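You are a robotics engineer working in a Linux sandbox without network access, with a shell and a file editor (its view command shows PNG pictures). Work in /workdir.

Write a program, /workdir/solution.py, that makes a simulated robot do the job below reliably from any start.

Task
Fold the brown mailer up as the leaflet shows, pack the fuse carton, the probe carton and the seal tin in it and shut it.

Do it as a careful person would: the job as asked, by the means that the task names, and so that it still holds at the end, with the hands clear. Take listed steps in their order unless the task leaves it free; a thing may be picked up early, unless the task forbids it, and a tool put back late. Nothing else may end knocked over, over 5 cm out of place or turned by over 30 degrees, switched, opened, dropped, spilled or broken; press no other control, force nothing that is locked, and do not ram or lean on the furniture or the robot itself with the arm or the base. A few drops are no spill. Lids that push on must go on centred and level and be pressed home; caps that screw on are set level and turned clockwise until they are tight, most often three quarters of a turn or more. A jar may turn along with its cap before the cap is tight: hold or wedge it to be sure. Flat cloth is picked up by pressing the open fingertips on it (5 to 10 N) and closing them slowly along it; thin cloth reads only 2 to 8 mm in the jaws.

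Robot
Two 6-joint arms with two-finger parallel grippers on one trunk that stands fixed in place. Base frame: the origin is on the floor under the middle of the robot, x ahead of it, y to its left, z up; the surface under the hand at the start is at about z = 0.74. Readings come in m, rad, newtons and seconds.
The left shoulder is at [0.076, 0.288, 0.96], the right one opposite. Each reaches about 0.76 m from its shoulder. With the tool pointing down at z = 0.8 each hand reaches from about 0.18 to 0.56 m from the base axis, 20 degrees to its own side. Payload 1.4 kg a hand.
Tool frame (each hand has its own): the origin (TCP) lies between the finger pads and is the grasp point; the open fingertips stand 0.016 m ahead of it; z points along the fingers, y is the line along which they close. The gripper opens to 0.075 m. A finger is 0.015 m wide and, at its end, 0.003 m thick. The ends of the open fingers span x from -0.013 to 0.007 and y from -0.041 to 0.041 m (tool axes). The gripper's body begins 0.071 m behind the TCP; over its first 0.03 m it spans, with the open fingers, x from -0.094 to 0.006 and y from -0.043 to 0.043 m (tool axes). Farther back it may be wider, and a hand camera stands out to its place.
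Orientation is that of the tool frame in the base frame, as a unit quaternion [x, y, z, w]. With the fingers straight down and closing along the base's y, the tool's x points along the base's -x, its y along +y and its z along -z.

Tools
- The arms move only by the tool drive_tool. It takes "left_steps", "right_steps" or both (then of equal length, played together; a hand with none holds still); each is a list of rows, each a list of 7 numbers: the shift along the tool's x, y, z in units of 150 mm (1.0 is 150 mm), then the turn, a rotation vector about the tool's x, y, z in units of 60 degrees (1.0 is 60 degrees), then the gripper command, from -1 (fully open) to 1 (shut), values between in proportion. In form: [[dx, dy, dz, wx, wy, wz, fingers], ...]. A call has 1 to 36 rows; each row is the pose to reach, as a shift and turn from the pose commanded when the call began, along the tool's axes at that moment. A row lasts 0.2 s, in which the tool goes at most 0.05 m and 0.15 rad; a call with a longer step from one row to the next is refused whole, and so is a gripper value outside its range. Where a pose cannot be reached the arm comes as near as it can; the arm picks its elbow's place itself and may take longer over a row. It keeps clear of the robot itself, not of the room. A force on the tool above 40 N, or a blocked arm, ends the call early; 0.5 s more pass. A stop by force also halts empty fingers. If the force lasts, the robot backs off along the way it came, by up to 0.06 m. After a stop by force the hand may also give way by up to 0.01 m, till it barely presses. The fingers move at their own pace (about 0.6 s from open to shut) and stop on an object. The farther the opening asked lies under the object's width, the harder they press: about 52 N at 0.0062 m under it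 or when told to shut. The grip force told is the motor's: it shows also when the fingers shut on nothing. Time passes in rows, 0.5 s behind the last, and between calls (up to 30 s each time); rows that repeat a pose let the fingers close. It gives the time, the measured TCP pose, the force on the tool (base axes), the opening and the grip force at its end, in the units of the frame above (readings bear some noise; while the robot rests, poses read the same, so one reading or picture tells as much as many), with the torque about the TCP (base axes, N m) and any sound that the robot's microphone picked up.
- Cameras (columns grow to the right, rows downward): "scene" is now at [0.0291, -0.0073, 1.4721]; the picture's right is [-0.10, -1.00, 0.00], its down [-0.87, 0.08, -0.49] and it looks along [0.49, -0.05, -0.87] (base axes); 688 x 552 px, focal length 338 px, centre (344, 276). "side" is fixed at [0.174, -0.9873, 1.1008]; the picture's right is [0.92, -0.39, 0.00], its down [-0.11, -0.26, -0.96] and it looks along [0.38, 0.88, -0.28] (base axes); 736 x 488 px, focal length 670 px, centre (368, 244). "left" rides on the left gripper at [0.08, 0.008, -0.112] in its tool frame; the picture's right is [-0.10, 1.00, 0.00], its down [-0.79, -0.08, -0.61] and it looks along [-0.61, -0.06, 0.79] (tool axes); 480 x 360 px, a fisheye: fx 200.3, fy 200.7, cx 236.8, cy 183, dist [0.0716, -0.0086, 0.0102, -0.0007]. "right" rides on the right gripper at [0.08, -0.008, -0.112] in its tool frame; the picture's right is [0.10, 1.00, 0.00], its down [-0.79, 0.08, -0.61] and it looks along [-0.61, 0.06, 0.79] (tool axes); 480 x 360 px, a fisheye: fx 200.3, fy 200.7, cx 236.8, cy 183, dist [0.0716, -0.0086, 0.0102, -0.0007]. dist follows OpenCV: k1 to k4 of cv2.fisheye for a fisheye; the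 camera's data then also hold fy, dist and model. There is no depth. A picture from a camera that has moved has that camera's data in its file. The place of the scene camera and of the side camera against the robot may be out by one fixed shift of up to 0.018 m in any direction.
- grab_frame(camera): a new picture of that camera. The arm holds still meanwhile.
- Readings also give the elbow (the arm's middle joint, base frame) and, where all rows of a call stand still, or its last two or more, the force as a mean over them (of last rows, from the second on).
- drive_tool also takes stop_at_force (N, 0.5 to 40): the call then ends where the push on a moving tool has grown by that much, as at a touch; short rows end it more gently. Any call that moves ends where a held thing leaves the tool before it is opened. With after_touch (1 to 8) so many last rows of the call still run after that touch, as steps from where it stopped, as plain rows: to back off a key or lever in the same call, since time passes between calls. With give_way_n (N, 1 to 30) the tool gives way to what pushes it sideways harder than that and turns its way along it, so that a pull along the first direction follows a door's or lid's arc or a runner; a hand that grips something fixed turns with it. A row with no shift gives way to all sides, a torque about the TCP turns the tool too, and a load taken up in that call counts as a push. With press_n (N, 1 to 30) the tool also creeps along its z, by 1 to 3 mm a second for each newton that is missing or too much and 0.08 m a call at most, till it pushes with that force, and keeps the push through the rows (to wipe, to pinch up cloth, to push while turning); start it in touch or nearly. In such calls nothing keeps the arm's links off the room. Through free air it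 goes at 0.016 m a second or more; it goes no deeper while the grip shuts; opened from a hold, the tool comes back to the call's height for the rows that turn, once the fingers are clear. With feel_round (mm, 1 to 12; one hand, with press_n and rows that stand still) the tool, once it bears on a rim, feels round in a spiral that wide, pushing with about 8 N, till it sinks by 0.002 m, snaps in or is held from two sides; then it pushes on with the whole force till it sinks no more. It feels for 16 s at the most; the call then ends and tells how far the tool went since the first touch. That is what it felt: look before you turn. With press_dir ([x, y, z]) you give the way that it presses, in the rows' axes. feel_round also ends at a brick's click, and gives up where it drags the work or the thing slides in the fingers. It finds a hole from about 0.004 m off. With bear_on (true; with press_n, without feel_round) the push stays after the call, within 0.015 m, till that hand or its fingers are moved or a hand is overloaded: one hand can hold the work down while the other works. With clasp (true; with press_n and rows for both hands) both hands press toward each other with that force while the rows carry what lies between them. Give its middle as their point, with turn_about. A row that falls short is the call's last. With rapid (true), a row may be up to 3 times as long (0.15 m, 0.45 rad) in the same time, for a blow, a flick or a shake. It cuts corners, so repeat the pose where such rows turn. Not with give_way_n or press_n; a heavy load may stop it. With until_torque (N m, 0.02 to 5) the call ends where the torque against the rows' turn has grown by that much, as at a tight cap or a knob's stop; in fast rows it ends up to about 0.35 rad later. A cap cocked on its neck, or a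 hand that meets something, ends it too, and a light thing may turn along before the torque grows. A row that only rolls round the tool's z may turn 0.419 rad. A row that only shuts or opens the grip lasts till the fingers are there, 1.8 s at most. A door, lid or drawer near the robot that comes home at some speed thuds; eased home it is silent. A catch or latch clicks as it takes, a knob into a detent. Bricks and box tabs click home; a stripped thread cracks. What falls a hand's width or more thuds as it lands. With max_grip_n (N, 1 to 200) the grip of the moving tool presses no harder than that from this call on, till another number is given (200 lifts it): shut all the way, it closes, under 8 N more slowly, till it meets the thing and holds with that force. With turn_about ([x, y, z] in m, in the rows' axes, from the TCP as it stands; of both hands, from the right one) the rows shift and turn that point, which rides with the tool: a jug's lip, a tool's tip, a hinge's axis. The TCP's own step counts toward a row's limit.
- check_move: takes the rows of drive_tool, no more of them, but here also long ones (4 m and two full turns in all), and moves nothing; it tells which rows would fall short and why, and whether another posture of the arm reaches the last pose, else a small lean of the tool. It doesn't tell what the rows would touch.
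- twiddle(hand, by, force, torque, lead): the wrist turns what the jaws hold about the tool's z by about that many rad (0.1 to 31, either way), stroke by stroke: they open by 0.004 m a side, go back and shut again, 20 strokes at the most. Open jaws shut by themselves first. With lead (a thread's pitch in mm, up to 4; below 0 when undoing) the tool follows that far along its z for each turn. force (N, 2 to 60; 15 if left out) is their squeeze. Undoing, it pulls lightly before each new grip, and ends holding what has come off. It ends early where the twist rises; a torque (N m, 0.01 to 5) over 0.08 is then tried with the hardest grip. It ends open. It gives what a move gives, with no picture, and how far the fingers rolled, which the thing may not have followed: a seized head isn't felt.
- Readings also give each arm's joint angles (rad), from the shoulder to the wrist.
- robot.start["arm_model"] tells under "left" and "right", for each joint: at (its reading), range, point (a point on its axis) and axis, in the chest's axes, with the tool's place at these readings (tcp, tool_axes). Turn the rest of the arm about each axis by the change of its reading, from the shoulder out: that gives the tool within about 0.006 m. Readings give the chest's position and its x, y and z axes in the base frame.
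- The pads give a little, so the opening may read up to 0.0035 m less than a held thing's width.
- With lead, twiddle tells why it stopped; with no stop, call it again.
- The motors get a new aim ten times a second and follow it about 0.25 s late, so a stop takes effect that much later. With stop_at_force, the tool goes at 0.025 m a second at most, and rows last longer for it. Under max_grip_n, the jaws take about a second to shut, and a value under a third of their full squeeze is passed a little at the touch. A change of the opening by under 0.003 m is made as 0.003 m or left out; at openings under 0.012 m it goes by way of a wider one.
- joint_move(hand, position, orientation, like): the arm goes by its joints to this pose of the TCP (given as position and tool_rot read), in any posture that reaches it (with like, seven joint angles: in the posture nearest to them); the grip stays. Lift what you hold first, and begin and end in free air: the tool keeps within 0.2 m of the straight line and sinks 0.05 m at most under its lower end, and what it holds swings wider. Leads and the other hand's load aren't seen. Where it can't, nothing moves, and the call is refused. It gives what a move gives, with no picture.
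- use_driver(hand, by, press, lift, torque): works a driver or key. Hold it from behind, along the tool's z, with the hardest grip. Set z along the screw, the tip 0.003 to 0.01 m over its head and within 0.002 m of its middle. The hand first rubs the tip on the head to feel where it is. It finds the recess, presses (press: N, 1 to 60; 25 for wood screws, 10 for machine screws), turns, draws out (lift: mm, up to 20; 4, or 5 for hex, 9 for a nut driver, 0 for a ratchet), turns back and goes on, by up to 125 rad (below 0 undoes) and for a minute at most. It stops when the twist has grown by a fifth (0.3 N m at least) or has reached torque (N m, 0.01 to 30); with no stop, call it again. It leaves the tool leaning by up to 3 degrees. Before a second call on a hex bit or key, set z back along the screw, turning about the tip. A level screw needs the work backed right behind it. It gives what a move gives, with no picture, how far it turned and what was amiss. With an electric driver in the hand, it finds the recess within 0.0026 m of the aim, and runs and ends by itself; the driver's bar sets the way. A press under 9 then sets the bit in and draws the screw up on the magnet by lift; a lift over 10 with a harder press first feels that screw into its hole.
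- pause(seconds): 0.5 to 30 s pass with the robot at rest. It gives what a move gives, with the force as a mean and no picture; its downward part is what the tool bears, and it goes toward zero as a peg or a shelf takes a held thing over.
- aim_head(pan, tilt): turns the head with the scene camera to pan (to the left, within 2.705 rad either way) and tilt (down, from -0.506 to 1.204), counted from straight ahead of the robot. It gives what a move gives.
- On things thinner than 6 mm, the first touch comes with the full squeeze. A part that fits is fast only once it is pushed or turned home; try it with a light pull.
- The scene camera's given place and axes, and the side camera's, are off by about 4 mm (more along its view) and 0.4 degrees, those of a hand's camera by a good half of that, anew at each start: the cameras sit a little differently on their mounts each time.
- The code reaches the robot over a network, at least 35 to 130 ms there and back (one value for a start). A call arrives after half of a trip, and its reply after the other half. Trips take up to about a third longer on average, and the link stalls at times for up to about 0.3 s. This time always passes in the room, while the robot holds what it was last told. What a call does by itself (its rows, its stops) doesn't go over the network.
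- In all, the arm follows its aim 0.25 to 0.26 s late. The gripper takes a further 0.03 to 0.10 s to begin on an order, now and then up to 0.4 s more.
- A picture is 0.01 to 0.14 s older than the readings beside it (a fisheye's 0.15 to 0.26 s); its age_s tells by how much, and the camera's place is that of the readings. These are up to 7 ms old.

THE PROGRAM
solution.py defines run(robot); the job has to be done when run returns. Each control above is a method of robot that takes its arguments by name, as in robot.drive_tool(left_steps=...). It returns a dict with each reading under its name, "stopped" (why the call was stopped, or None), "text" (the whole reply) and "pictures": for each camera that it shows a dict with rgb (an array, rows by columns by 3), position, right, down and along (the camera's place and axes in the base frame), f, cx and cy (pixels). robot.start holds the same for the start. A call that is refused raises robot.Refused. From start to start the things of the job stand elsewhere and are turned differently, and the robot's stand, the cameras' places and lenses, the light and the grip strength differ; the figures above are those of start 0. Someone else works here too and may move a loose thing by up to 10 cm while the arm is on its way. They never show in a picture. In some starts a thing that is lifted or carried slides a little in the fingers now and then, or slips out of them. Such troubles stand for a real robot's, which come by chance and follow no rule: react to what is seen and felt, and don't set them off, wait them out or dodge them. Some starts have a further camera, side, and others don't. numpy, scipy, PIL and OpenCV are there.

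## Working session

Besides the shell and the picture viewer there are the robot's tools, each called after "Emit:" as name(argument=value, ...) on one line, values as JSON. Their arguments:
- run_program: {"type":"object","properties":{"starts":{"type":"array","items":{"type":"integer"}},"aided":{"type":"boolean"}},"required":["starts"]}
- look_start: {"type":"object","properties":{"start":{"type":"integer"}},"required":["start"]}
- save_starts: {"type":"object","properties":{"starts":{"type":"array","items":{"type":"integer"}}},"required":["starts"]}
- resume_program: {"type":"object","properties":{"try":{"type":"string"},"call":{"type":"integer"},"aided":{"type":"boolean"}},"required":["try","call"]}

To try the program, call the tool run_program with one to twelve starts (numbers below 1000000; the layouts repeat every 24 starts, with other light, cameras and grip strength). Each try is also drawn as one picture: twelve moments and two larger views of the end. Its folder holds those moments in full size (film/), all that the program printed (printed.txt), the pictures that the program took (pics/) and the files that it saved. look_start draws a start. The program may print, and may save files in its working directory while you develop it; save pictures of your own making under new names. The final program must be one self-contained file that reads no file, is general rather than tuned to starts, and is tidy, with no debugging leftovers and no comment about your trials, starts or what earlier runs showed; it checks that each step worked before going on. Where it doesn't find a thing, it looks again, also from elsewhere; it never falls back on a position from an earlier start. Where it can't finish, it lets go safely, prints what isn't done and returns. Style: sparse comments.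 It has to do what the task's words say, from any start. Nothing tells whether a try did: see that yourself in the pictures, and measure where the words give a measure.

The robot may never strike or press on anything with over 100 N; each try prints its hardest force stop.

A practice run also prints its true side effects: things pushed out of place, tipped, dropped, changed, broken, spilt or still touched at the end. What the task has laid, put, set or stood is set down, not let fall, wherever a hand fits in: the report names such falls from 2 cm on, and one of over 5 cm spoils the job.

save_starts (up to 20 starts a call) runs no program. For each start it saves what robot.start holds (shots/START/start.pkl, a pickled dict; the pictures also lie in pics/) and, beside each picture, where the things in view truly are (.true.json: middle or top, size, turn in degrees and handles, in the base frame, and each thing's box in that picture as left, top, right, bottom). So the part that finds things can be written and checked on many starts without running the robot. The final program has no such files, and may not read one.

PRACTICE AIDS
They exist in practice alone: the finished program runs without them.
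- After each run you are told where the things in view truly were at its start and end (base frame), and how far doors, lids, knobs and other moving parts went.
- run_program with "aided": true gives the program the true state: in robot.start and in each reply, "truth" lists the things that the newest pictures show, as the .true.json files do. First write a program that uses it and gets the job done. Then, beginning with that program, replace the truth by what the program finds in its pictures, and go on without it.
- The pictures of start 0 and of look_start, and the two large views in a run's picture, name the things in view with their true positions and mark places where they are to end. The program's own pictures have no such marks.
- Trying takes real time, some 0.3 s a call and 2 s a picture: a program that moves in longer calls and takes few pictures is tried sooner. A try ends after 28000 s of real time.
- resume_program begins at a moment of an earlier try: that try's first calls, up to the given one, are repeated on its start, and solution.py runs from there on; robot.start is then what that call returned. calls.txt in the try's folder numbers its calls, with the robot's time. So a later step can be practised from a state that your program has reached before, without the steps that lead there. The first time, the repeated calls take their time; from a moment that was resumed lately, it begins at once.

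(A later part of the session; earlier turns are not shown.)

```bash
cd /workdir/dev; cat src/a_geom.py src/b_card.py src/c_body.py
```

```text
from functools import partial

import cv2
import numpy as np
from scipy.linalg import block_diag
from scipy.spatial import ConvexHull
from scipy.spatial.transform import Rotation

# Lengths are in mm, angles in degrees (joint angles in rad), forces in N.
BENCH = 740.0
HANDS = ("left", "right")
EX, EY, EZ = np.eye(3)


def sind(a):
    return np.sin(np.radians(a))


def cosd(a):
    return np.cos(np.radians(a))


def wrap(a, period=360.0):
    return (a + period / 2) % period - period / 2


def vec(*v):
    return np.array(v, float)


def unit(v):
    v = np.asarray(v, float)
    return v / np.linalg.norm(v)


def cross(a, b):
    return np.array([a[1] * b[2] - a[2] * b[1], a[2] * b[0] - a[0] * b[2], a[0] * b[1] - a[1] * b[0]])


def expm(v):
    return cv2.Rodrigues(np.asarray(v, float))[0]


def logm(R):
    v = vec(R[2, 1] - R[1, 2], R[0, 2] - R[2, 0], R[1, 0] - R[0, 1]) / 2
    s, c = np.linalg.norm(v), (np.trace(R) - 1) / 2
    if s < 1e-4:
        return v if c > 0 else Rotation.from_matrix(R).as_rotvec()
    return v * np.arctan2(s, c) / s


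def rot(axis, angle):
    return expm(unit(axis) * np.radians(angle))


def pose(p=(0, 0, 0), R=None):
    T = np.eye(4)
    T[:3, 3] = p
    if R is not None:
        T[:3, :3] = R
    return T


def inv(T):
    return pose(-T[:3, :3].T @ T[:3, 3], T[:3, :3].T)


def apply(T, P):
    return np.asarray(P, float) @ T[:3, :3].T + T[:3, 3]


def turn_about(point, axis, angle):
    R = rot(axis, angle)
    return pose(point - R @ point, R)


def flat_pose(x, y, yaw, z=BENCH):
    return pose((x, y, z), rot(EZ, yaw))


def yaw_of(T):
    return np.degrees(np.arctan2(T[1, 0], T[0, 0]))


def axes(z, x):
    """Tool axes with the fingers along z and the camera as near to the x side as can be."""
    z = unit(z)
    x = unit(np.asarray(x, float) - z * (z @ np.asarray(x, float)))
    return np.column_stack([x, cross(z, x), z])


def blend(A, B, t):
    R = A[:3, :3] @ expm(t * logm(A[:3, :3].T @ B[:3, :3]))
    return pose(A[:3, 3] + t * (B[:3, 3] - A[:3, 3]), R)


def gap(A, B):
    return np.linalg.norm(A[:3, 3] - B[:3, 3]), np.degrees(np.linalg.norm(logm(A[:3, :3].T @ B[:3, :3])))


def resample(points, step):
    points = np.asarray(points, float)
    out = []
    for a, b in zip(points, np.roll(points, -1, axis=0)):
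        n = max(1, int(round(np.linalg.norm(b - a) / step)))
        out += [a + (b - a) * i / n for i in range(n)]
    return np.array(out)


class Chain:
    """Kinematics of one arm."""

    USED = [0, 1, 3, 4, 5, 6]
    WRIST = vec(-44, 0, -166)

    def __init__(self, model, chest):
        chest = np.array(chest)
        self.at = np.array(model["at"])[self.USED]
        self.points = (np.array(model["point"])[self.USED] + chest) * 1000
        self.axes = np.array([unit(model["axis"][i]) for i in self.USED])
        self.low, self.high = np.array(model["range"])[self.USED].T
        R = Rotation.from_matrix(np.array(model["tool_axes"]).T).as_matrix()
        self.tool = pose((np.array(model["tcp"]) + chest) * 1000, R)
        self.side = -np.sign(self.axes[0, 2])

    def links(self, q):
        R, t = np.eye(3), np.zeros(3)
        points, dirs = np.empty((6, 3)), np.empty((6, 3))
        for i in range(6):
            a, p = R @ self.axes[i], R @ self.points[i] + t
            points[i], dirs[i] = p, a
            Q = expm(a * (q[i] - self.at[i]))
            R, t = Q @ R, Q @ (t - p) + p
        return pose(t, R) @ self.tool, points, dirs

    def fk(self, q):
        return self.links(q)[0]

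    def jacobian(self, q, point=(0, 0, 0)):
        """The tool's pose and the Jacobian of a point given in the tool's frame."""
        T, points, dirs = self.links(q)
        return T, np.vstack([cross(dirs.T, (apply(T, point) - points).T), dirs.T])

    def rough_ik(self, T):
        """Closed-form joint angles for the nominal arm, or None beyond its reach."""
        wrist = apply(T, self.WRIST) - self.points[0]
        pan = np.arctan2(wrist[1], wrist[0])
        out, normal = vec(np.cos(pan), np.sin(pan), 0), vec(-np.sin(pan), np.cos(pan), 0)
        z = T[:3, 2]
        pitch = np.arctan2(z @ out, z[2]) % (2 * np.pi)
        r = wrist @ out - 20 - 74 * np.sin(pitch)
        h = wrist[2] - 41 - 74 * np.cos(pitch)
        upper, fore = 264.0, 252.2
        c = (r * r + h * h - upper ** 2 - fore ** 2) / (2 * upper * fore)
        if abs(c) > 0.985:
            return None
        bend = np.arccos(c)
        lean = np.arctan2(r, h) - np.arctan2(fore * np.sin(bend), upper + fore * c)
        yaw_axis = out * -np.cos(pitch) + EZ * np.sin(pitch)
        roll = np.arctan2(T[:3, 1] @ yaw_axis, -T[:3, 0] @ yaw_axis)
        return vec(-self.side * pan, lean, bend + 0.2402, pitch - lean - bend - 0.2402,
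                   np.pi / 2 + self.side * np.arcsin(np.clip(z @ normal, -1, 1)), -self.side * roll)

    def slack(self, q):
        return np.degrees(min((q - self.low).min(), (self.high - q).min()))

    def ik(self, T):
        q = self.rough_ik(T)
        if q is None:
            return None
        now, J = self.jacobian(q)
        e = np.r_[T[:3, 3] - now[:3, 3], logm(T[:3, :3] @ now[:3, :3].T)]
        scale = vec(1, 1, 1, 200, 200, 200)
        J = J * scale[:, None]
        return q + J.T @ np.linalg.solve(J @ J.T + 30 * np.eye(6), e * scale)


# The mailer's frame: origin under the middle of its floor, x toward its right wall, y toward its lid.
HALF = 1.5
FLOOR_X, FLOOR_Y, WALL = 98.4, 61.5, 68.0
EAR_X, LID_X, LID_Y, TUCK_Y = 95.0, 87.0, 129.4, 249.1
TOP_X, INNER_X, EDGE_X, TUCK_END = 166.4, 173.2, 240.2, 313.0


def both_sides(half):
    return half + [(-x, y) for x, y in half[::-1]]


def make_panels():
    """name: (parent, point on the crease, outward direction, outline)"""
    notch = [(10, -129.3), (8.7, -124.3), (5, -120.6), (1, -119.4)]
    tuck = [(83, TUCK_Y), (83, 295), (81, 303), (76, 309.5), (67, TUCK_END)]
    panels = {
        "floor": (None, (0, 0), (0, 0), both_sides([(FLOOR_X, -FLOOR_Y), (FLOOR_X, FLOOR_Y)])),
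        "front": ("floor", (0, -FLOOR_Y), (0, -1), both_sides([(EAR_X, -FLOOR_Y), (EAR_X, -129.3)] + notch)),
        "back": ("floor", (0, FLOOR_Y), (0, 1), both_sides([(EAR_X, FLOOR_Y), (EAR_X, LID_Y)])),
        "lid": ("back", (0, LID_Y), (0, 1), both_sides([(LID_X, LID_Y), (LID_X, TUCK_Y)])),
        "tuck": ("lid", (0, TUCK_Y), (0, 1), both_sides(tuck)),
    }
    ear = [(EAR_X, 64.5), (149, 64.5), (153, 68), (153, 113), (131, 125.5), (EAR_X, 128)]
    wing = [(LID_X, 132), (100, 136), (115, 145), (135, 166), (147, 187), (147, 225), (LID_X, 244)]
    outer = [(FLOOR_X, -62.5), (TOP_X, -62.5), (TOP_X, 62.5), (FLOOR_X, 62.5)]
    top = [(TOP_X, -58.5), (INNER_X, -58.5), (INNER_X, 58.5), (TOP_X, 58.5)]
    inner = [(INNER_X, 58.5), (EDGE_X, 56), (EDGE_X, 44), (242.7, 43), (242.7, 21), (EDGE_X, 20)]
    inner = inner + [(x, -y) for x, y in inner[::-1]]
    for s, tag in ((1, "+"), (-1, "-")):
        for name, parent, x, outline in (
            ("front_ear", "front", EAR_X, [(x, -y) for x, y in ear]),
            ("back_ear", "back", EAR_X, ear),
            ("wing", "lid", LID_X, wing),
            ("outer", "floor", FLOOR_X, outer),
            ("top", "outer" + tag, TOP_X, top),
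            ("inner", "top" + tag, INNER_X, inner),
        ):
            panels[name + tag] = (parent, (s * x, 0), (s, 0), [(s * u, v) for u, v in outline])
    return panels


PANELS = make_panels()
CREASES = [name for name in PANELS if name != "floor"]


def crease_line(name):
    _, point, out, _ = PANELS[name]
    return vec(*point, HALF), cross(vec(*out, 0), EZ)


def lineage(name):
    return [] if name == "floor" else lineage(PANELS[name][0]) + [name]


def offspring(name):
    return [other for other in CREASES if name in lineage(other)]


class Mailer:
    """Where the mailer is and how far each crease is folded."""

    def __init__(self, T, angles=None):
        self.T = T.copy()
        self.angles = dict.fromkeys(CREASES, 0.0) | (angles or {})

    def but(self, angles=None, T=None):
        return Mailer(self.T if T is None else T, self.angles | (angles or {}))

    def frames(self):
        frames = {"floor": self.T}
        for name in CREASES:
            frames[name] = frames[PANELS[name][0]] @ turn_about(*crease_line(name), self.angles[name])
        return frames

    def at(self, x, y, z=0.0):
        return apply(self.T, (x, y, z))

    def on(self, panel, x, y, z=0.0):
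        """Where a point of the flat blank is now."""
        return apply(self.frames()[panel], (x, y, z))

    def dir(self, x, y, z=0.0):
        return self.T[:3, :3] @ vec(x, y, z)


def make_rims(step):
    """Points along each panel's rim with their tangents and outward normals, in the flat blank."""
    rims = {}
    for name, (_, _, _, outline) in PANELS.items():
        outline = np.array(outline, float)
        if cv2.contourArea(outline.astype(np.float32), True) < 0:
            outline = outline[::-1]
        rows = []
        for a, b in zip(outline, np.roll(outline, -1, axis=0)):
            length = np.linalg.norm(b - a)
            n, t = int(round(length / step)), (b - a) / length
            rows += [[*(a + (b - a) * (i + 0.5) / n), HALF, *t, 0, t[1], -t[0], 0] for i in range(n)]
        ring = resample(outline, 12)
        rims[name] = (np.array(rows), np.column_stack([ring, np.full(len(ring), HALF)]))
    return rims


RIMS = make_rims(5.0)


def block(xs, ys, zs):
    return np.array([(x, y, z) for x in xs for y in ys for z in zs], float)


def rod(a, b, radius):
    along = unit(b - a)
    u = unit(cross(along, EX if abs(along[0]) < 0.8 else EY))
    ring = [radius * (cosd(t) * u + sind(t) * cross(along, u)) for t in range(0, 360, 45)]
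    return np.array([end + r for end in (a, b) for r in ring])


def faces(piece):
    return np.unique(np.round(ConvexHull(piece).equations, 4), axis=0)


def edge_points(piece, count):
    i, j = np.triu_indices(len(piece), 1)
    return np.vstack([piece] + [piece[i] + t * (piece[j] - piece[i]) for t in np.linspace(0, 1, count + 2)[1:-1]])


# Convex pieces of a gripper in its tool frame; the finger is the +y one, shut.
FINGER = np.vstack([block((-11, 6), (0, 3), [16]), block((-94, 6), (2, 23), [-58]), block((-94, 6), (2, 23), [-72])])
PALM = [block((-94, 6), (-43, 43), (-72, -100)), block((66, 105), (-22, 22), (-105, -142))]
FINGER_FACES, PALM_FACES = faces(FINGER), [faces(piece) for piece in PALM]
PLATE = block((-300, 140), (-420, 420), (800, 890))


def hand_pieces(width):
    finger = FINGER + (0, width / 2, 0)
    return [finger, finger * (1, -1, 1)] + PALM


def limbs(T, points, dirs):
    """The rest of an arm as capsules: two ends and a radius each."""
    _, shoulder, elbow, wrist, side_motor, roll = points
    up = cross(dirs[2], unit(wrist - elbow))
    up *= np.sign(up @ (elbow - shoulder))
    inward = dirs[4] * np.sign(dirs[4] @ (roll - side_motor))
    return [
        (*apply(T, [(-15, 0, -140), (80, 0, -125)]), 11),
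        (*apply(T, [(-44, 0, -115), (-44, 0, -175)]), 36),
        (side_motor + 25 * inward, side_motor - 25 * inward, 40),
        (wrist - 20 * dirs[3], wrist + 20 * dirs[3], 42),
        (wrist, side_motor, 36),
        (elbow + 55 * up, wrist, 38),
        (elbow + 55 * up, elbow, 54),
        (shoulder, elbow, 42),
    ]


def from_segment(P, a, b):
    t = np.clip((P - a) @ (b - a) / ((b - a) @ (b - a)), 0, 1)
    return np.sqrt(np.sum((P - a - t[:, None] * (b - a)) ** 2, axis=1))


def balls(points, radius):
    return np.column_stack([points, np.full(len(points), radius)])


class Shape:
    """The room that an arm takes up in one posture."""

    def __init__(self, chain, q, width):
        self.T, points, dirs = chain.links(q)
        self.width, self.limbs = width, limbs(self.T, points, dirs)

    def pieces(self):
        hand = [apply(self.T, piece) for piece in hand_pieces(self.width)]
        return hand + [rod(a - 0.6 * r * unit(b - a), b + 0.6 * r * unit(b - a), r) for a, b, r in self.limbs]

    def balls(self, hand_count=3):
        hand = np.vstack([edge_points(piece, hand_count) for piece in hand_pieces(self.width)])
        hand = hand[np.unique(np.round(hand / 10), axis=0, return_index=True)[1]]
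        rest = [balls(np.linspace(a, b, 2 + int(np.linalg.norm(b - a) / 20)), r) for a, b, r in self.limbs]
        return np.vstack([balls(apply(self.T, hand), 0)] + rest)

    def from_balls(self, things):
        if not len(things):
            return np.inf
        P, radius = things[:, :3], things[:, 3]
        least = min((from_segment(P, a, b) - radius).min() - r for a, b, r in self.limbs)
        local = (P - self.T[:3, 3]) @ self.T[:3, :3]
        near = np.sum((local - (0, 0, -65)) ** 2, axis=1) < (190 + radius) ** 2
        if near.any():
            local, radius = local[near], radius[near]
            tests = [(local, planes) for planes in PALM_FACES]
            tests += [(local * (1, s, 1) - (0, self.width / 2, 0), FINGER_FACES) for s in (1, -1)]
            least = min([least] + [((Q @ planes[:, :3].T + planes[:, 3]).max(1) - radius).min() for Q, planes in tests])
        return least

    def from_furniture(self, tips=True):
        """Distance from the bench top and from the plate that the arms stand on."""
        hand = np.vstack(hand_pieces(self.width))
        hand = apply(self.T, hand if tips else hand[hand[:, 2] < 0])
        ends = np.array([(*p, r) for a, b, r in self.limbs[:-2] for p in (a, b)])
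        things = np.vstack([balls(hand, 0), ends])
        outside = np.maximum(things[:, :3] - PLATE.max(0), PLATE.min(0) - things[:, :3])
        plate = np.linalg.norm(np.maximum(outside, 0), axis=1) - 15
        return (np.minimum(plate, things[:, 2] - BENCH) - things[:, 3]).min()


def make_skins(step):
    skins = {}
    for name, (_, _, _, outline) in PANELS.items():
        outline = np.array(outline, np.float32)
        (x0, y0), (x1, y1) = outline.min(0), outline.max(0)
        grid = [(x, y) for x in np.arange(x0, x1, step) for y in np.arange(y0, y1, step)]
        inside = [p for p in grid if cv2.pointPolygonTest(outline, tuple(map(float, p)), True) > step / 2]
        flat = np.vstack([resample(outline, step / 2)] + inside)
        skins[name] = np.column_stack([flat, np.full(len(flat), HALF)])
    return skins


SKINS = make_skins(12.0)


def card_balls(box, touched=(), lying=True):
    """The mailer as balls; panels that the hand may touch count as farther off than they are."""
    parts = [balls(apply(F, SKINS[name]), -14.0 if name in touched else HALF) for name, F in box.frames().items()]
    things = np.vstack(parts)
    return things if lying else things[things[:, 2] > BENCH + 6]
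```

```bash
cd /workdir/dev; cat src/d_vision.py src/e_motion.py
```

```text
class Picture:
    """A camera picture with its lens, its place and a map of how brown each pixel is."""

    def __init__(self, name, data, cast=None):
        self.name, self.rgb = name, np.asarray(data["rgb"])
        R = Rotation.from_matrix(np.column_stack([data["right"], data["down"], data["along"]])).as_matrix()
        self.T = pose(np.array(data["position"]) * 1000, R)
        self.f = vec(data["f"], data.get("fy", data["f"]))
        self.centre = vec(data["cx"], data["cy"]) - 0.5
        self.dist = np.array(data["dist"]) if data.get("model") == "fisheye" else None
        self.size = self.rgb.shape[:2]
        self.cast = self.colour_cast() if cast is None else cast
        self.colour = cv2.GaussianBlur(self.rgb.astype(np.float32), (0, 0), 0.7) / self.cast
        r, g, b = self.colour.transpose(2, 0, 1)
        self.warmth = np.log((r + 8) / (b + 8))
        self.brown = r - b
        self.hidden = np.zeros(self.size, np.uint8)
        self.spread = np.diag(vec(0.8, 0.8, 0.8, 0.003, 0.003, 0.003) ** 2)

    def colour_cast(self):
        px = cv2.blur(self.rgb.astype(np.float32), (5, 5))[::3, ::3].reshape(-1, 3)
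        px = px[(px.min(1) > 25) & (px.max(1) < 245)]
        tint = np.log(px / px[:, 1:2])
        cold = tint[:, 0] - tint[:, 2] <= np.percentile(tint[:, 0] - tint[:, 2], 70)
        middle = np.median(tint[cold], axis=0)
        for _ in range(8):
            apart = np.linalg.norm(tint - middle, axis=1)
            middle = tint[apart < apart.min() + 0.09].mean(0)
        return np.exp(middle).astype(np.float32)

    def bend(self, theta):
        k, t2 = self.dist, theta ** 2
        return theta * (1 + t2 * (k[0] + t2 * (k[1] + t2 * (k[2] + t2 * k[3]))))

    def project(self, P):
        C = (np.asarray(P, float) - self.T[:3, 3]) @ self.T[:3, :3]
        if self.dist is None:
            return self.centre + self.f * C[..., :2] / np.maximum(C[..., 2:], 20)
        r = np.linalg.norm(C[..., :2], axis=-1, keepdims=True) + 1e-9
        theta = np.arctan2(r, C[..., 2:])
        return self.centre + self.f * C[..., :2] / r * (self.bend(np.minimum(theta, 1.45)) + np.maximum(theta - 1.45, 0))

    def on_plane(self, uv, z):
        xy = (np.asarray(uv, float) - self.centre) / self.f
        if self.dist is not None:
            r = np.linalg.norm(xy, axis=-1, keepdims=True) + 1e-9
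            theta = r.copy()
            for _ in range(12):
                theta -= 0.7 * (self.bend(theta) - r)
            xy = xy / r * np.tan(np.minimum(theta, 1.5))
        ray = np.concatenate([xy, np.ones_like(xy[..., :1])], -1) @ self.T[:3, :3].T
        return self.T[:3, 3] + ray * (z - self.T[2, 3]) / ray[..., 2:]

    def sample(self, image, uv, outside=0):
        uv = np.asarray(uv, np.float32)
        flat = uv if uv.ndim == 3 else uv[:, None]
        out = cv2.remap(image, flat, None, cv2.INTER_LINEAR, borderValue=outside)
        return out if uv.ndim == 3 else out[:, 0]

    def fill(self, mask, uv, value=1):
        cv2.fillPoly(mask, [np.round(np.clip(uv, -3000, 3000) * 8).astype(np.int32)], value, shift=3)

    def hide(self, pieces, margin):
        mask = np.zeros(self.size, np.uint8)
        for piece in pieces:
            P = edge_points(piece, 3)
            C = (P - self.T[:3, 3]) @ self.T[:3, :3]
            P = P[C[:, 2] > 0.1 * np.linalg.norm(C, axis=1)]
            if len(P) > 2:
                self.fill(mask, cv2.convexHull(self.project(P).astype(np.float32))[:, 0])
        self.hidden |= cv2.dilate(mask, cv2.getStructuringElement(cv2.MORPH_ELLIPSE, (2 * margin + 1,) * 2))

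    def card_mask(self):
        r, g, b = self.colour.transpose(2, 0, 1)
        return (self.warmth > 0.2) & (self.warmth < 0.95) & (self.brown > 24) & (g > b) & (r > g)

    def in_view(self, uv):
        ok = self.sample(self.hidden.astype(np.float32), uv, outside=1) < 0.01
        if self.dist is not None:
            ok &= np.linalg.norm((uv - self.centre) / self.f, axis=-1) < 1.12
        return ok


def draw_mailer(pic, frames):
    mask = np.zeros(pic.size, np.uint8)
    for name, F in frames.items():
        pic.fill(mask, pic.project(apply(F, RIMS[name][1])))
    return mask


def outline_points(pic, frames):
    """Points of the mailer's silhouette in a picture: place, panel, pixel and outward direction."""
    P, ahead, beyond, panel = [], [], [], []
    for i, (name, F) in enumerate(frames.items()):
        rim = RIMS[name][0]
        p, t, n = apply(F, rim[:, :3]), rim[:, 3:6] @ F[:3, :3].T, rim[:, 6:] @ F[:3, :3].T
        sight = p - pic.T[:3, 3]
        normal = np.cross(sight, t)
        normal *= np.sign(np.sum(normal * n, axis=1, keepdims=True))
        normal /= np.linalg.norm(normal, axis=1, keepdims=True) + 1e-9
        p = p + HALF * np.sign(normal @ F[:3, 2])[:, None] * F[:3, 2]
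        P.append(p)
        ahead.append(p + t)
        beyond.append(p + normal)
        panel.append(np.full(len(p), i))
    P, panel = np.vstack(P), np.concatenate(panel)
    uv = pic.project(P)
    t = pic.project(np.vstack(ahead)) - uv
    length = np.linalg.norm(t, axis=1) + 1e-9
    n = t[:, ::-1] * (1, -1) / length[:, None]
    n *= np.sign(np.sum(n * (pic.project(np.vstack(beyond)) - uv), axis=1, keepdims=True))
    mask = draw_mailer(pic, frames).astype(np.float32)
    ok = (pic.sample(mask, uv + 2 * n) < 0.3) & (pic.sample(mask, uv + 4.5 * n) < 0.3)
    ok &= pic.in_view(uv) & pic.in_view(uv + 3 * n) & pic.in_view(uv - 3 * n)
    return P[ok], panel[ok], uv[ok], n[ok], np.minimum(length[ok] * 5 / 3, 1.0)


def find_edges(pic, uv, n, reach):
    """How far along n, in pixels, the card really ends; NaN where no edge shows."""
    s = np.arange(-reach - 3, reach + 3.1, 0.5)
    where = uv[:, None] + s[None, :, None] * n[:, None]
    profile = pic.sample(pic.brown, where)
    inside, outside = profile[:, :-12], profile[:, 12:]
    slope = profile[:, 4:-8] - profile[:, 8:-4]
    good = (inside > 22) & (outside < 0.55 * inside) & (slope > 5) & pic.in_view(where)[:, 12:]
    score = np.where(good, np.minimum(slope / np.maximum(inside, 1), 1), 0) * np.exp(-0.5 * (s[6:-6] / reach) ** 2)
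    k = np.clip(score.argmax(1), 2, score.shape[1] - 3)
    rows, near = np.arange(len(k))[:, None], k[:, None] + np.arange(-2, 3)
    w = np.maximum(slope[rows, near] - 0.5 * slope[rows, near].max(1, keepdims=True), 0) + 1e-9
    return np.where(score.max(1) > 0, (s[6:-6][near] * w).sum(1) / w.sum(1), np.nan)


def twisted(T, twist, centre):
    R = expm(twist[3:])
    return pose(centre + twist[:3] - R @ centre, R) @ T


def fit_mailer(pics, guess, shift=5.0, loose=None, lift=0.05, reach=(10, 7, 5, 3, 3, 2), spread=None):
    """Moves the model, its loose creases and the cameras until the silhouettes agree.

    shift is how far the mailer may have slid, loose tells by crease how far it may have turned.
    The result carries how sure each angle is and which share of each panel's rim was met."""
    loose = loose or {}
    names, order = list(loose), list(PANELS)
    m = 6 + len(names)
    sigma = np.r_[shift, shift, lift, lift / 80, lift / 80, shift / 120, np.radians([loose[k] for k in names])]
    prior = np.zeros((m + 6 * len(pics),) * 2)
    prior[:m, :m] = np.diag(sigma ** -2.0)
    prior[m:, m:] = np.linalg.inv(block_diag(*[pic.spread for pic in pics]) if spread is None else spread)
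    moved = np.array([[k in lineage(panel) for k in names] for panel in order], float).reshape(len(order), -1)
    starts = [pic.T.copy() for pic in pics]
    x, box = np.zeros(len(prior)), guess.but()
    for r in reach:
        frames = box.frames()
        H, g = prior.copy(), -prior @ x
        met, seen = np.zeros(len(order)), np.zeros(len(order))
        for i, pic in enumerate(pics):
            P, panel, uv, n, weight = outline_points(pic, frames)
            pic.match = 0.0
            if not len(P):
                continue
            d = find_edges(pic, uv, n, r)
            found = np.isfinite(d)
            d = np.where(found, d, 0)
            grad = np.column_stack([np.sum((pic.project(P + e) - uv) * n, axis=1) for e in np.eye(3)])
            J = np.zeros((len(P), len(x)))
            J[:, :3], J[:, 3:6] = grad, np.cross(P - box.T[:3, 3], grad)
            for j, k in enumerate(names):
                point, axis = crease_line(k)
                F = frames[k]
                J[:, 6 + j] = moved[panel, j] * (np.cross(P - apply(F, point), grad) @ (F[:3, :3] @ axis))
            J[:, m + 6 * i:m + 6 * i + 6] = -np.hstack([grad, np.cross(P - pic.T[:3, 3], grad)])
            w = found * weight / (1 + (d / (0.35 * r)) ** 2) ** 2 / (0.4 + 0.25 * r) ** 2
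            H += J.T @ (J * w[:, None])
            g += J.T @ (w * d)
            pic.match = np.sum(weight * (found & (np.abs(d) < 1.5))) / max(weight.sum(), 1)
            np.add.at(seen, panel, weight)
            np.add.at(met, panel, weight * (found & (np.abs(d) < 1.5)))
        x += np.linalg.solve(H, g)
        box = guess.but({k: guess.angles[k] + np.degrees(x[6 + j]) for j, k in enumerate(names)},
                        twisted(guess.T, x[:6], guess.T[:3, 3]))
        for i, pic in enumerate(pics):
            pic.T = twisted(starts[i], x[m + 6 * i:m + 6 * i + 6], starts[i][:3, 3])
    cov = np.linalg.inv(H)
    box.camera_shift, box.camera_cov = x[m:], cov[m:, m:]
    box.doubt = {k: np.degrees(np.sqrt(cov[6 + j, 6 + j])) for j, k in enumerate(names)}
    box.met, box.seen = dict(zip(order, met)), dict(zip(order, seen))
    box.match = met.sum() / max(seen.sum(), 1)
    return box


STIFFNESS = 1000 * vec(75, 75, 75, 12, 11.5, 10.5)
FRICTION = np.radians([0.15, 0.42, 0.38, 0.33, 0.28, 0.25])
FLEX = np.radians([0.06, 0.06, 0.06, 0.3, 0.3, 0.3]) / 1000
MASSES, USUAL_WEIGHT = vec(1.2, 0.9, 0.45, 0.4, 0.9), vec(0, 9300, 5100, 400, 0, 0)
TIP = vec(-3, 0, 16)
OPEN = 75.0
ROW = 0.2


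class Failed(Exception):
    pass


class Aim:
    """Where a tool should truly be, its opening, and the force it should exert at a point of it."""

    def __init__(self, T, width, force=(0, 0, 0), point=TIP, torque=(0, 0, 0)):
        self.T, self.width = T, width
        self.force, self.point, self.torque = vec(*force), vec(*point), vec(*torque)

    def but(self, **changes):
        return Aim(**(vars(self) | changes))

    def shifted(self, by):
        return self.but(T=pose(by) @ self.T)

    def spot(self):
        return apply(self.T, self.point)

    def toward(self, other, t):
        R = blend(self.T, other.T, t)[:3, :3]
        a, b = apply(self.T, other.point), other.spot()
        mixed = {k: (1 - t) * vars(self)[k] + t * vars(other)[k] for k in ("width", "force", "point", "torque")}
        return Aim(pose(a + t * (b - a) - R @ other.point, R), **mixed)


def aim_at(place, R, width, point=TIP, force=(0, 0, 0)):
    return Aim(pose(place - R @ vec(*point), R), width, force, point)


class Arm:
    """One arm, with what separates its readings and commands from where it truly is."""

    def __init__(self, name, start):
        self.name = name
        self.chain = Chain(start["arm_model"][name], start["chest position"])
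        self.side = self.chain.side
        self.offset, self.lead = np.zeros(6), np.zeros(6)
        self.read(start)
        self.commanded = self.chain.fk(self.read_q)
        self.aim = Aim(self.T, self.width)
        self.mount = inv(self.commanded) @ Picture(name, start["pictures"][name]).T

    def read(self, reply):
        def value(key):
            return np.array(reply.get(f"{self.name}_mean {key}", reply[f"{self.name}_{key}"]))

        self.read_q = self.chain.ik(pose(1000 * value("position"), Rotation.from_quat(value("tool_rot")).as_matrix()))
        if self.read_q is None:
            self.read_q = value("joint angles")[Chain.USED]
        self.width, self.squeeze = 1000 * float(value("width")), float(value("gripper_force"))
        self.felt = np.r_[value("force"), 1000 * value("torque")]

    def error(self, q, load):
        T, points, dirs = self.chain.links(q)
        centres = np.vstack([(points[1:3] + points[2:4]) / 2, points[4:], apply(T, (-35, 0, -90))])
        moments = MASSES * (centres - points[:, None]).transpose(2, 0, 1) * np.triu(np.ones((6, 5)), -1)
        weight = 9.81 * (dirs[:, 1] * moments[0].sum(1) - dirs[:, 0] * moments[1].sum(1))
        return self.offset + FLEX * (weight - USUAL_WEIGHT - load)

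    def load(self):
        """The joint torques with which the arm pushes on things."""
        q = self.chain.ik(self.commanded)
        return np.zeros(6) if q is None else STIFFNESS * (q - self.lead - self.read_q)

    @property
    def q(self):
        return self.read_q + self.error(self.read_q, self.load())

    @property
    def T(self):
        return self.chain.fk(self.q)

    def spot(self, point=None):
        return apply(self.T, self.aim.point if point is None else point)

    def push(self):
        """The force that the fingertips exert."""
        J = self.chain.jacobian(self.q, self.aim.point)[1][:3]
        return np.linalg.lstsq(J.T / FRICTION[:, None] / STIFFNESS[:, None], self.load() / FRICTION / STIFFNESS, None)[0]

    def shape(self):
        return Shape(self.chain, self.q, self.width)

    def resync(self):
        load = -self.chain.jacobian(self.read_q)[1].T @ self.felt
        self.commanded, self.lead = self.chain.fk(self.read_q + load / STIFFNESS), np.zeros(6)
        self.aim = Aim(self.T, self.aim.width, point=self.aim.point)

    def commands(self, aims):
        """For each aim, the lead that overcomes the joints' friction and the pose to command."""
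        out, lead, before = [], self.lead, self.chain.ik(self.aim.T)
        for aim in aims:
            q = self.chain.ik(aim.T)
            if q is None:
                raise Failed(f"a place is out of the {self.name} arm's reach")
            if before is not None:
                lead = np.clip(lead + 1.5 * (q - before), -FRICTION, FRICTION)
            load = self.chain.jacobian(q, aim.point)[1].T @ np.r_[aim.force, aim.torque]
            before, q = q, q - self.error(q, load) + load / STIFFNESS + lead
            out.append((aim, lead, self.chain.fk(np.clip(q, self.chain.low + 0.01, self.chain.high - 0.01))))
        return out

    def timed(self, way, speed, spin):
        """The aims from the present one on, the share of the time at which each is due, and the rows needed."""
        aims = [self.aim] + list(way)
        cost = [0.0]
        for a, b in zip(aims, aims[1:]):
            d, turn = gap(a.T, b.T)
            push = np.linalg.norm(a.force - b.force)
            cost.append(cost[-1] + max(d / speed, turn / spin, push / 12, abs(a.width - b.width) / 120, 0.01) / ROW)
        return aims, np.array(cost) / cost[-1], cost[-1]


def along(aims, marks, t):
    i = int(np.clip(np.searchsorted(marks, t) - 1, 0, len(aims) - 2))
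    return aims[i].toward(aims[i + 1], (t - marks[i]) / (marks[i + 1] - marks[i]))


def find_path(start, goal, free, low, high):
    """Joint postures from start to goal with free straight ways between them (RRT-Connect)."""
    weight = vec(450, 450, 300, 260, 200, 130)
    rng = np.random.default_rng(0)

    def advance(a, b):
        n = 1 + int(np.linalg.norm((b - a) * weight) / 14)
        for i in range(1, n + 1):
            if not free(a + (b - a) * i / n):
                return a + (b - a) * max(i - 2, 0) / n, False
        return b, True

    if advance(start, goal)[1]:
        return [start, goal]
    trees = [([start], [None]), ([goal], [None])]

    def grow(tree, q):
        i = int(np.argmin(np.linalg.norm((np.array(tree[0]) - q) * weight, axis=1)))
        end, arrived = advance(tree[0][i], q)
        tree[0].append(end)
        tree[1].append(i)
        return end, arrived

    def branch(tree, i):
        return [] if i is None else branch(tree, tree[1][i]) + [tree[0][i]]

    for k in range(400):
        spread = vec(0.5, 0.35, 0.35, 0.5, 0.5, 0.6) * (0.5 + k / 200)
        q = start + (goal - start) * rng.random() + spread * (rng.standard_normal(6) - vec(0, 0.7, 0.3, 0, 0, 0))
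        end, _ = grow(trees[k % 2], np.clip(q, low, high))
        if grow(trees[1 - k % 2], end)[1]:
            break
    else:
        return None
    path = branch(trees[0], len(trees[0][0]) - 1) + branch(trees[1], len(trees[1][0]) - 1)[-2::-1]
    for _ in range(25):
        if len(path) < 3:
            break
        i, j = np.sort(rng.choice(len(path) - 1, 2, replace=False))
        a, b = (path[k] + (path[k + 1] - path[k]) * rng.random() for k in (i, j))
        if advance(a, b)[1]:
            path = path[:i + 1] + [a, b] + path[j + 1:]
    return path


class Rig:
    """Moves the two arms."""

    def __init__(self, robot):
        self.robot = robot
        self.arms = {name: Arm(name, robot.start) for name in HANDS}
        self.left, self.right = self.arms.values()

    def other(self, arm):
        return self.right if arm is self.left else self.left

    def take(self, reply):
        self.reply = reply
        for arm in self.arms.values():
            arm.read(reply)
        return reply

    def move(self, ways, speed=150.0, spin=36.0, still=1, **options):
        """Leads each arm through its aims; tells whether the move ran to its end."""
        timed = {arm: arm.timed(way, speed, spin) for arm, way in ways.items()}
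        pace = np.ones(int(np.ceil(max(rows for _, _, rows in timed.values()))))
        times = np.cumsum(np.r_[0.4, pace, 0.4, 0.15] if speed > 60 else pace)
        plan = {}
        for arm, (aims, marks, _) in timed.items():
            shares = (times / times[-1]) if len(aims) == 2 or len(ways) == 1 else None
            if shares is None:
                shares = np.interp(times / times[-1], np.linspace(0, 1, len(marks)), marks)
            plan[arm] = arm.commands([along(aims, marks, t) for t in shares])
        last, steps = {arm: arm.commanded for arm in plan}, {arm: [] for arm in plan}
        for i in range(len(times)):
            jumps = [gap(last[arm], plan[arm][i][2]) for arm in plan]
            n = max(int(max(d / 48, turn / 8.3)) + 1 for d, turn in jumps)
            for arm in plan:
                aim, lead, T = plan[arm][i]
                steps[arm] += [(aim, lead, blend(last[arm], T, (k + 1) / n)) for k in range(n)]
                last[arm] = T
        for arm in plan:
            steps[arm] += steps[arm][-1:] * still
        total = max(map(len, steps.values()))
        for first in np.array_split(np.arange(total), int(np.ceil(total / 36))):
            if not self.drive({arm: [steps[arm][i] for i in first] for arm in plan}, options):
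                return False
        return True

    def drive(self, steps, options):
        rows = {}
        for arm, own in steps.items():
            relative = [(inv(arm.commanded) @ T, aim.width) for aim, _, T in own]
            rows[arm.name + "_steps"] = [
                [*map(float, T[:3, 3] / 150), *map(float, logm(T[:3, :3]) * 3 / np.pi),
                 float(np.clip(1 - 2 * width / OPEN, -1, 1))] for T, width in relative]
        reply = self.take(self.robot.drive_tool(**rows, **options))
        whole = not reply["stopped"] and "out of reach" not in reply["text"]
        if not whole:
            self.take(self.robot.pause(seconds=0.8))
        for arm, own in steps.items():
            arm.aim, arm.lead, arm.commanded = own[-1]
            if not whole:
                arm.resync()
        return whole

    def route(self, arm, goal, things, margin=15.0):
        """Aims that lead to the goal clear of the furniture, the other arm and the given balls."""
        chain, width = arm.chain, max(arm.aim.width, goal.width)
        partner = self.other(arm).shape().balls() + (0, 0, 0, 15)
        things = np.vstack([things, partner])

        def room(q):
            shape = Shape(chain, q, width)
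            return min(shape.from_furniture(), shape.from_balls(things))

        start, end = chain.ik(arm.aim.T), chain.ik(goal.T)
        if start is None or end is None or chain.slack(end) < 0:
            return None
        ends = [(chain.fk(q), min(room(q), margin) - 1.5) for q in (start, end)]

        def free(q):
            T = chain.fk(q)
            need = min([margin] + [least + 0.15 * gap(T, near)[0] for near, least in ends])
            return room(q) > need

        low, high = chain.low + 0.06, chain.high - 0.06
        low[[2, 4]], high[4] = (0.55, 0.3), np.pi - 0.3
        path = find_path(start, end, free, low, high)
        if path is None:
            return None
        postures = [a + (b - a) * t for a, b in zip(path, path[1:])
                    for t in np.linspace(0, 1, 2 + int(np.abs(b - a).max() / 0.03))[1:]]
        widths = np.linspace(arm.aim.width, goal.width, len(postures) + 1)[1:]
        return [Aim(chain.fk(q), w) for q, w in zip(postures[:-1], widths)] + [goal]

    def travel(self, arm, goal, things, margin=15.0):
        for _ in range(3):
            way = self.route(arm, goal, things, margin) or self.route(arm, goal, things, margin / 3)
            if way is None:
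                break
            if self.move({arm: way}, speed=220, spin=40):
                return
        raise Failed(f"the {arm.name} arm finds no free way")
```

```bash
cd /workdir/dev; cat src/f_eyes.py src/g_bench.py
```

```text
class Eyes:
    """Takes pictures, and learns from them how far the joints' readings and the cameras' places are off."""

    def __init__(self, rig):
        self.rig = rig
        arm = np.r_[np.radians([1.2, 1.0, 1.2, 2.5, 2.5, 3.0]), 2.5, 2.5, 2.5, 0.004, 0.004, 0.004]
        self.errors = np.zeros(30)
        self.cov = np.diag(np.r_[arm, arm, 10, 10, 10, 0.007, 0.007, 0.007] ** 2)

    def picture(self, name, data=None):
        pic = Picture(name, data or self.rig.robot.grab_frame(camera=name)["pictures"][name])
        pic.given = pic.T.copy()
        self.place(pic)
        for arm in self.rig.arms.values():
            pieces = arm.shape().pieces()
            pic.hide(pieces[:3] if arm.name == name else pieces, 3 if name in (arm.name, "scene") else 5)
        pic.hide([PLATE], 3)
        return pic

    def place(self, pic):
        pic.gain = np.zeros((6, 30))
        if pic.name == "scene":
            R = pic.given[:3, :3]
            pic.T = pose(pic.given[:3, 3] + self.errors[24:27], R @ expm(self.errors[27:]))
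            pic.gain[:, 24:] = block_diag(np.eye(3), R)
            pic.spread = np.diag(vec(0.3, 0.3, 0.3, 0.0004, 0.0004, 0.0004) ** 2)
            return
        arm, k = self.rig.arms[pic.name], 12 * HANDS.index(pic.name)
        q = arm.chain.ik(pic.given @ inv(arm.mount))
        q = arm.read_q if q is None else q
        T, J = arm.chain.jacobian(q + arm.error(q, arm.load()), arm.mount[:3, 3])
        pic.T = T @ arm.mount @ pose(self.errors[k + 6:k + 9], expm(self.errors[k + 9:k + 12]))
        pic.gain[:, k:k + 12] = np.hstack([J, block_diag(pic.T[:3, :3], pic.T[:3, :3])])

    def learn(self, pics, box, shift=15.0):
        """Fits the flat blank in pictures taken at one moment and refines the calibration by it."""
        A = np.vstack([pic.gain for pic in pics])
        S = A @ self.cov @ A.T + 2 * block_diag(*[pic.spread for pic in pics])
        wide = np.sqrt(S.diagonal().reshape(-1, 6)[:, 3:].max()) > 0.02
        fitted = fit_mailer(pics, box, shift, reach=(25, 20, 14, 10, 7, 5, 3, 3, 2)[0 if wide else 3:], spread=S)
        good = [pic for pic in pics if pic.match > 0.8]
        if len(good) < len(pics):
            for pic in good:
                self.place(pic)
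            return self.learn(good, box, shift) if good else None
        K = self.cov @ A.T @ np.linalg.inv(S)
        self.errors = self.errors + K @ fitted.camera_shift
        self.cov = self.cov - K @ (S - fitted.camera_cov) @ K.T
        for k, arm in enumerate(self.rig.arms.values()):
            before = arm.T
            arm.offset = self.errors[12 * k:12 * k + 6]
            arm.aim = arm.aim.but(T=arm.T @ inv(before) @ arm.aim.T)
        return fitted

    def doubt(self, arm, q):
        """How far off the fingertips may be in this posture, in mm."""
        k = 12 * HANDS.index(arm.name)
        J = arm.chain.jacobian(q, TIP)[1][:3]
        return np.sqrt(np.trace(J @ self.cov[k:k + 6, k:k + 6] @ J.T))


def pointing(heading, tilt, camera):
    """Tool axes: fingers leaning from straight down toward heading by tilt, camera toward the given side."""
    return axes(unit(heading) * sind(tilt) - EZ * cosd(tilt), camera)


def fingertip(place, R, toward, width=0.0, force=(0, 0, 0)):
    """The aim that touches a place with the corner of the fingertips that leads toward a direction."""
    local = R.T @ toward
    point = vec(-2.5 + 8.5 * np.tanh(6 * local[0]), (width / 2 + 3) * np.tanh(6 * local[1]), 16)
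    return aim_at(place, R, width, point, force)


def between(keys, count):
    spots = np.linspace(0, len(keys) - 1, count)
    legs = np.minimum(spots.astype(int), max(len(keys) - 2, 0))
    keys = [pose(R=R) for R in list(keys) + [keys[-1]]]
    return [blend(keys[i], keys[i + 1], t - i)[:3, :3] for i, t in zip(legs, spots)]


class Bench:
    """The robot at its bench, with what it knows of the things there."""

    def __init__(self, robot):
        self.robot = robot
        self.rig = Rig(robot)
        self.eyes = Eyes(self.rig)
        self.box = None
        self.fixtures = np.zeros((0, 4))
        self.rng = np.random.default_rng(0)

    def obstacles(self):
        return np.vstack([self.fixtures, card_balls(self.box)])

    def around(self, arm, *boxes, touched=()):
        """All that stands up from the bench and is in an arm's way."""
        partner = self.rig.other(arm).shape().balls() + (0, 0, 0, 8)
        return np.vstack([self.fixtures, partner] + [card_balls(box, touched, False) for box in boxes or [self.box]])

    def move(self, arm, *way, speed=60.0, **options):
        return self.rig.move({arm: way}, speed, **options)

    def travel(self, arm, goal, margin=15.0):
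        self.rig.travel(arm, goal, self.obstacles(), margin)

    def park(self, arm):
        self.travel(arm, Aim(pose((260, arm.side * 440, 1000), axes(-EZ, -EX)), arm.aim.width))

    def room(self, arm, aim, things):
        """How far an aim keeps from joint limits (a degree counts as 3 mm), furniture and things."""
        q = arm.chain.ik(aim.T)
        if q is None or arm.chain.slack(q) < 0:
            return -100.0
        shape = Shape(arm.chain, q, aim.width)
        return min(3 * arm.chain.slack(q), shape.from_furniture(tips=False), shape.from_balls(things))

    def stroke(self, arm, stations, keys, want=13.0, freedom=(1, 1, 1)):
        """Aims through the stations, each a way to place the hand and the things around it then.

        The hand turns through the key axes, which are bent as far as it takes to get room."""
        def aims(bends):
            turned = [R @ expm(np.radians(b)) for R, b in zip(keys, bends)]
            return [place(R) for (place, _), R in zip(stations, between(turned, len(stations)))]

        def score(bends, bar):
            cost, least = 0.04 * np.linalg.norm(bends), want
            for aim, (_, things) in zip(aims(bends), stations):
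                least = min(least, self.room(arm, aim, things))
                if least - cost <= bar:
                    break
            return least - cost, least

        rng, bends = np.random.default_rng(1), np.zeros((len(keys), 3))
        best, least = score(bends, -np.inf)
        for size in np.geomspace(20, 3, 200):
            if least >= want:
                break
            trial = bends + size * vec(*freedom) * rng.standard_normal(bends.shape) * (rng.random((len(keys), 1)) < 0.7)
            result = score(trial, best)
            if result[0] > best:
                (best, least), bends = result, trial
        self.last_room = least, np.linalg.norm(bends)
        if least < 0:
            raise Failed(f"the {arm.name} hand has no room")
        return aims(bends)

    def teaching_view(self, arm):
        """The hand's pose above the blank whose picture tells most about the arm."""
        k = 12 * HANDS.index(arm.name)
        cov = self.eyes.cov[k:k + 12, k:k + 12]
        things = np.vstack([self.obstacles(), self.rig.other(arm).shape().balls() + (0, 0, 0, 30)])
        rim = np.vstack([apply(F, RIMS[name][1]) for name, F in self.box.frames().items()])
        best = (0, None)
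        for _ in range(400):
            place = self.box.at(0, 50, 0) + self.rng.uniform((-150, -200, 70), (120, 200, 170))
            R = pointing(rot(EZ, self.rng.uniform(0, 360)) @ EX, self.rng.uniform(0, 60), self.rng.standard_normal(3))
            aim = Aim(pose(place, R), OPEN)
            sight = apply(inv(aim.T @ arm.mount), rim)
            shown = np.mean((np.abs(sight[:, 0]) < 1.4 * sight[:, 2]) & (np.abs(sight[:, 1] + 0.3 * sight[:, 2]) < 0.8 * sight[:, 2]))
            if shown < 0.55 or arm.side * place[1] < -60 or self.room(arm, aim, things) < 40:
                continue
            q = arm.chain.ik(aim.T)
            camera = aim.T[:3, :3] @ arm.mount[:3, :3]
            A = np.hstack([arm.chain.jacobian(q, arm.mount[:3, 3])[1], block_diag(camera, camera)])
            A /= vec(1.5, 1.5, 1.5, 0.005, 0.005, 0.005)[:, None]
            gain = np.linalg.slogdet(np.eye(6) + A @ cov @ A.T)[1] * (0.5 + shown)
            best = max(best, (gain, aim), key=lambda pair: pair[0])
        return best[1]

    def calibrate(self, rounds=6):
        for _ in range(rounds):
            names = ["scene"]
            for arm in self.rig.arms.values():
                view = self.teaching_view(arm)
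                if view is not None:
                    self.travel(arm, view, 30)
                    names.append(arm.name)
            self.box = self.eyes.learn([self.eyes.picture(name) for name in names], self.box) or self.box

    def look(self, *names, shift=8.0, loose=None, lift=0.05):
        self.pics = [self.eyes.picture(name) for name in names or ["scene"]]
        self.box = fit_mailer(self.pics, self.box, shift, loose, lift)
        return self.box
```

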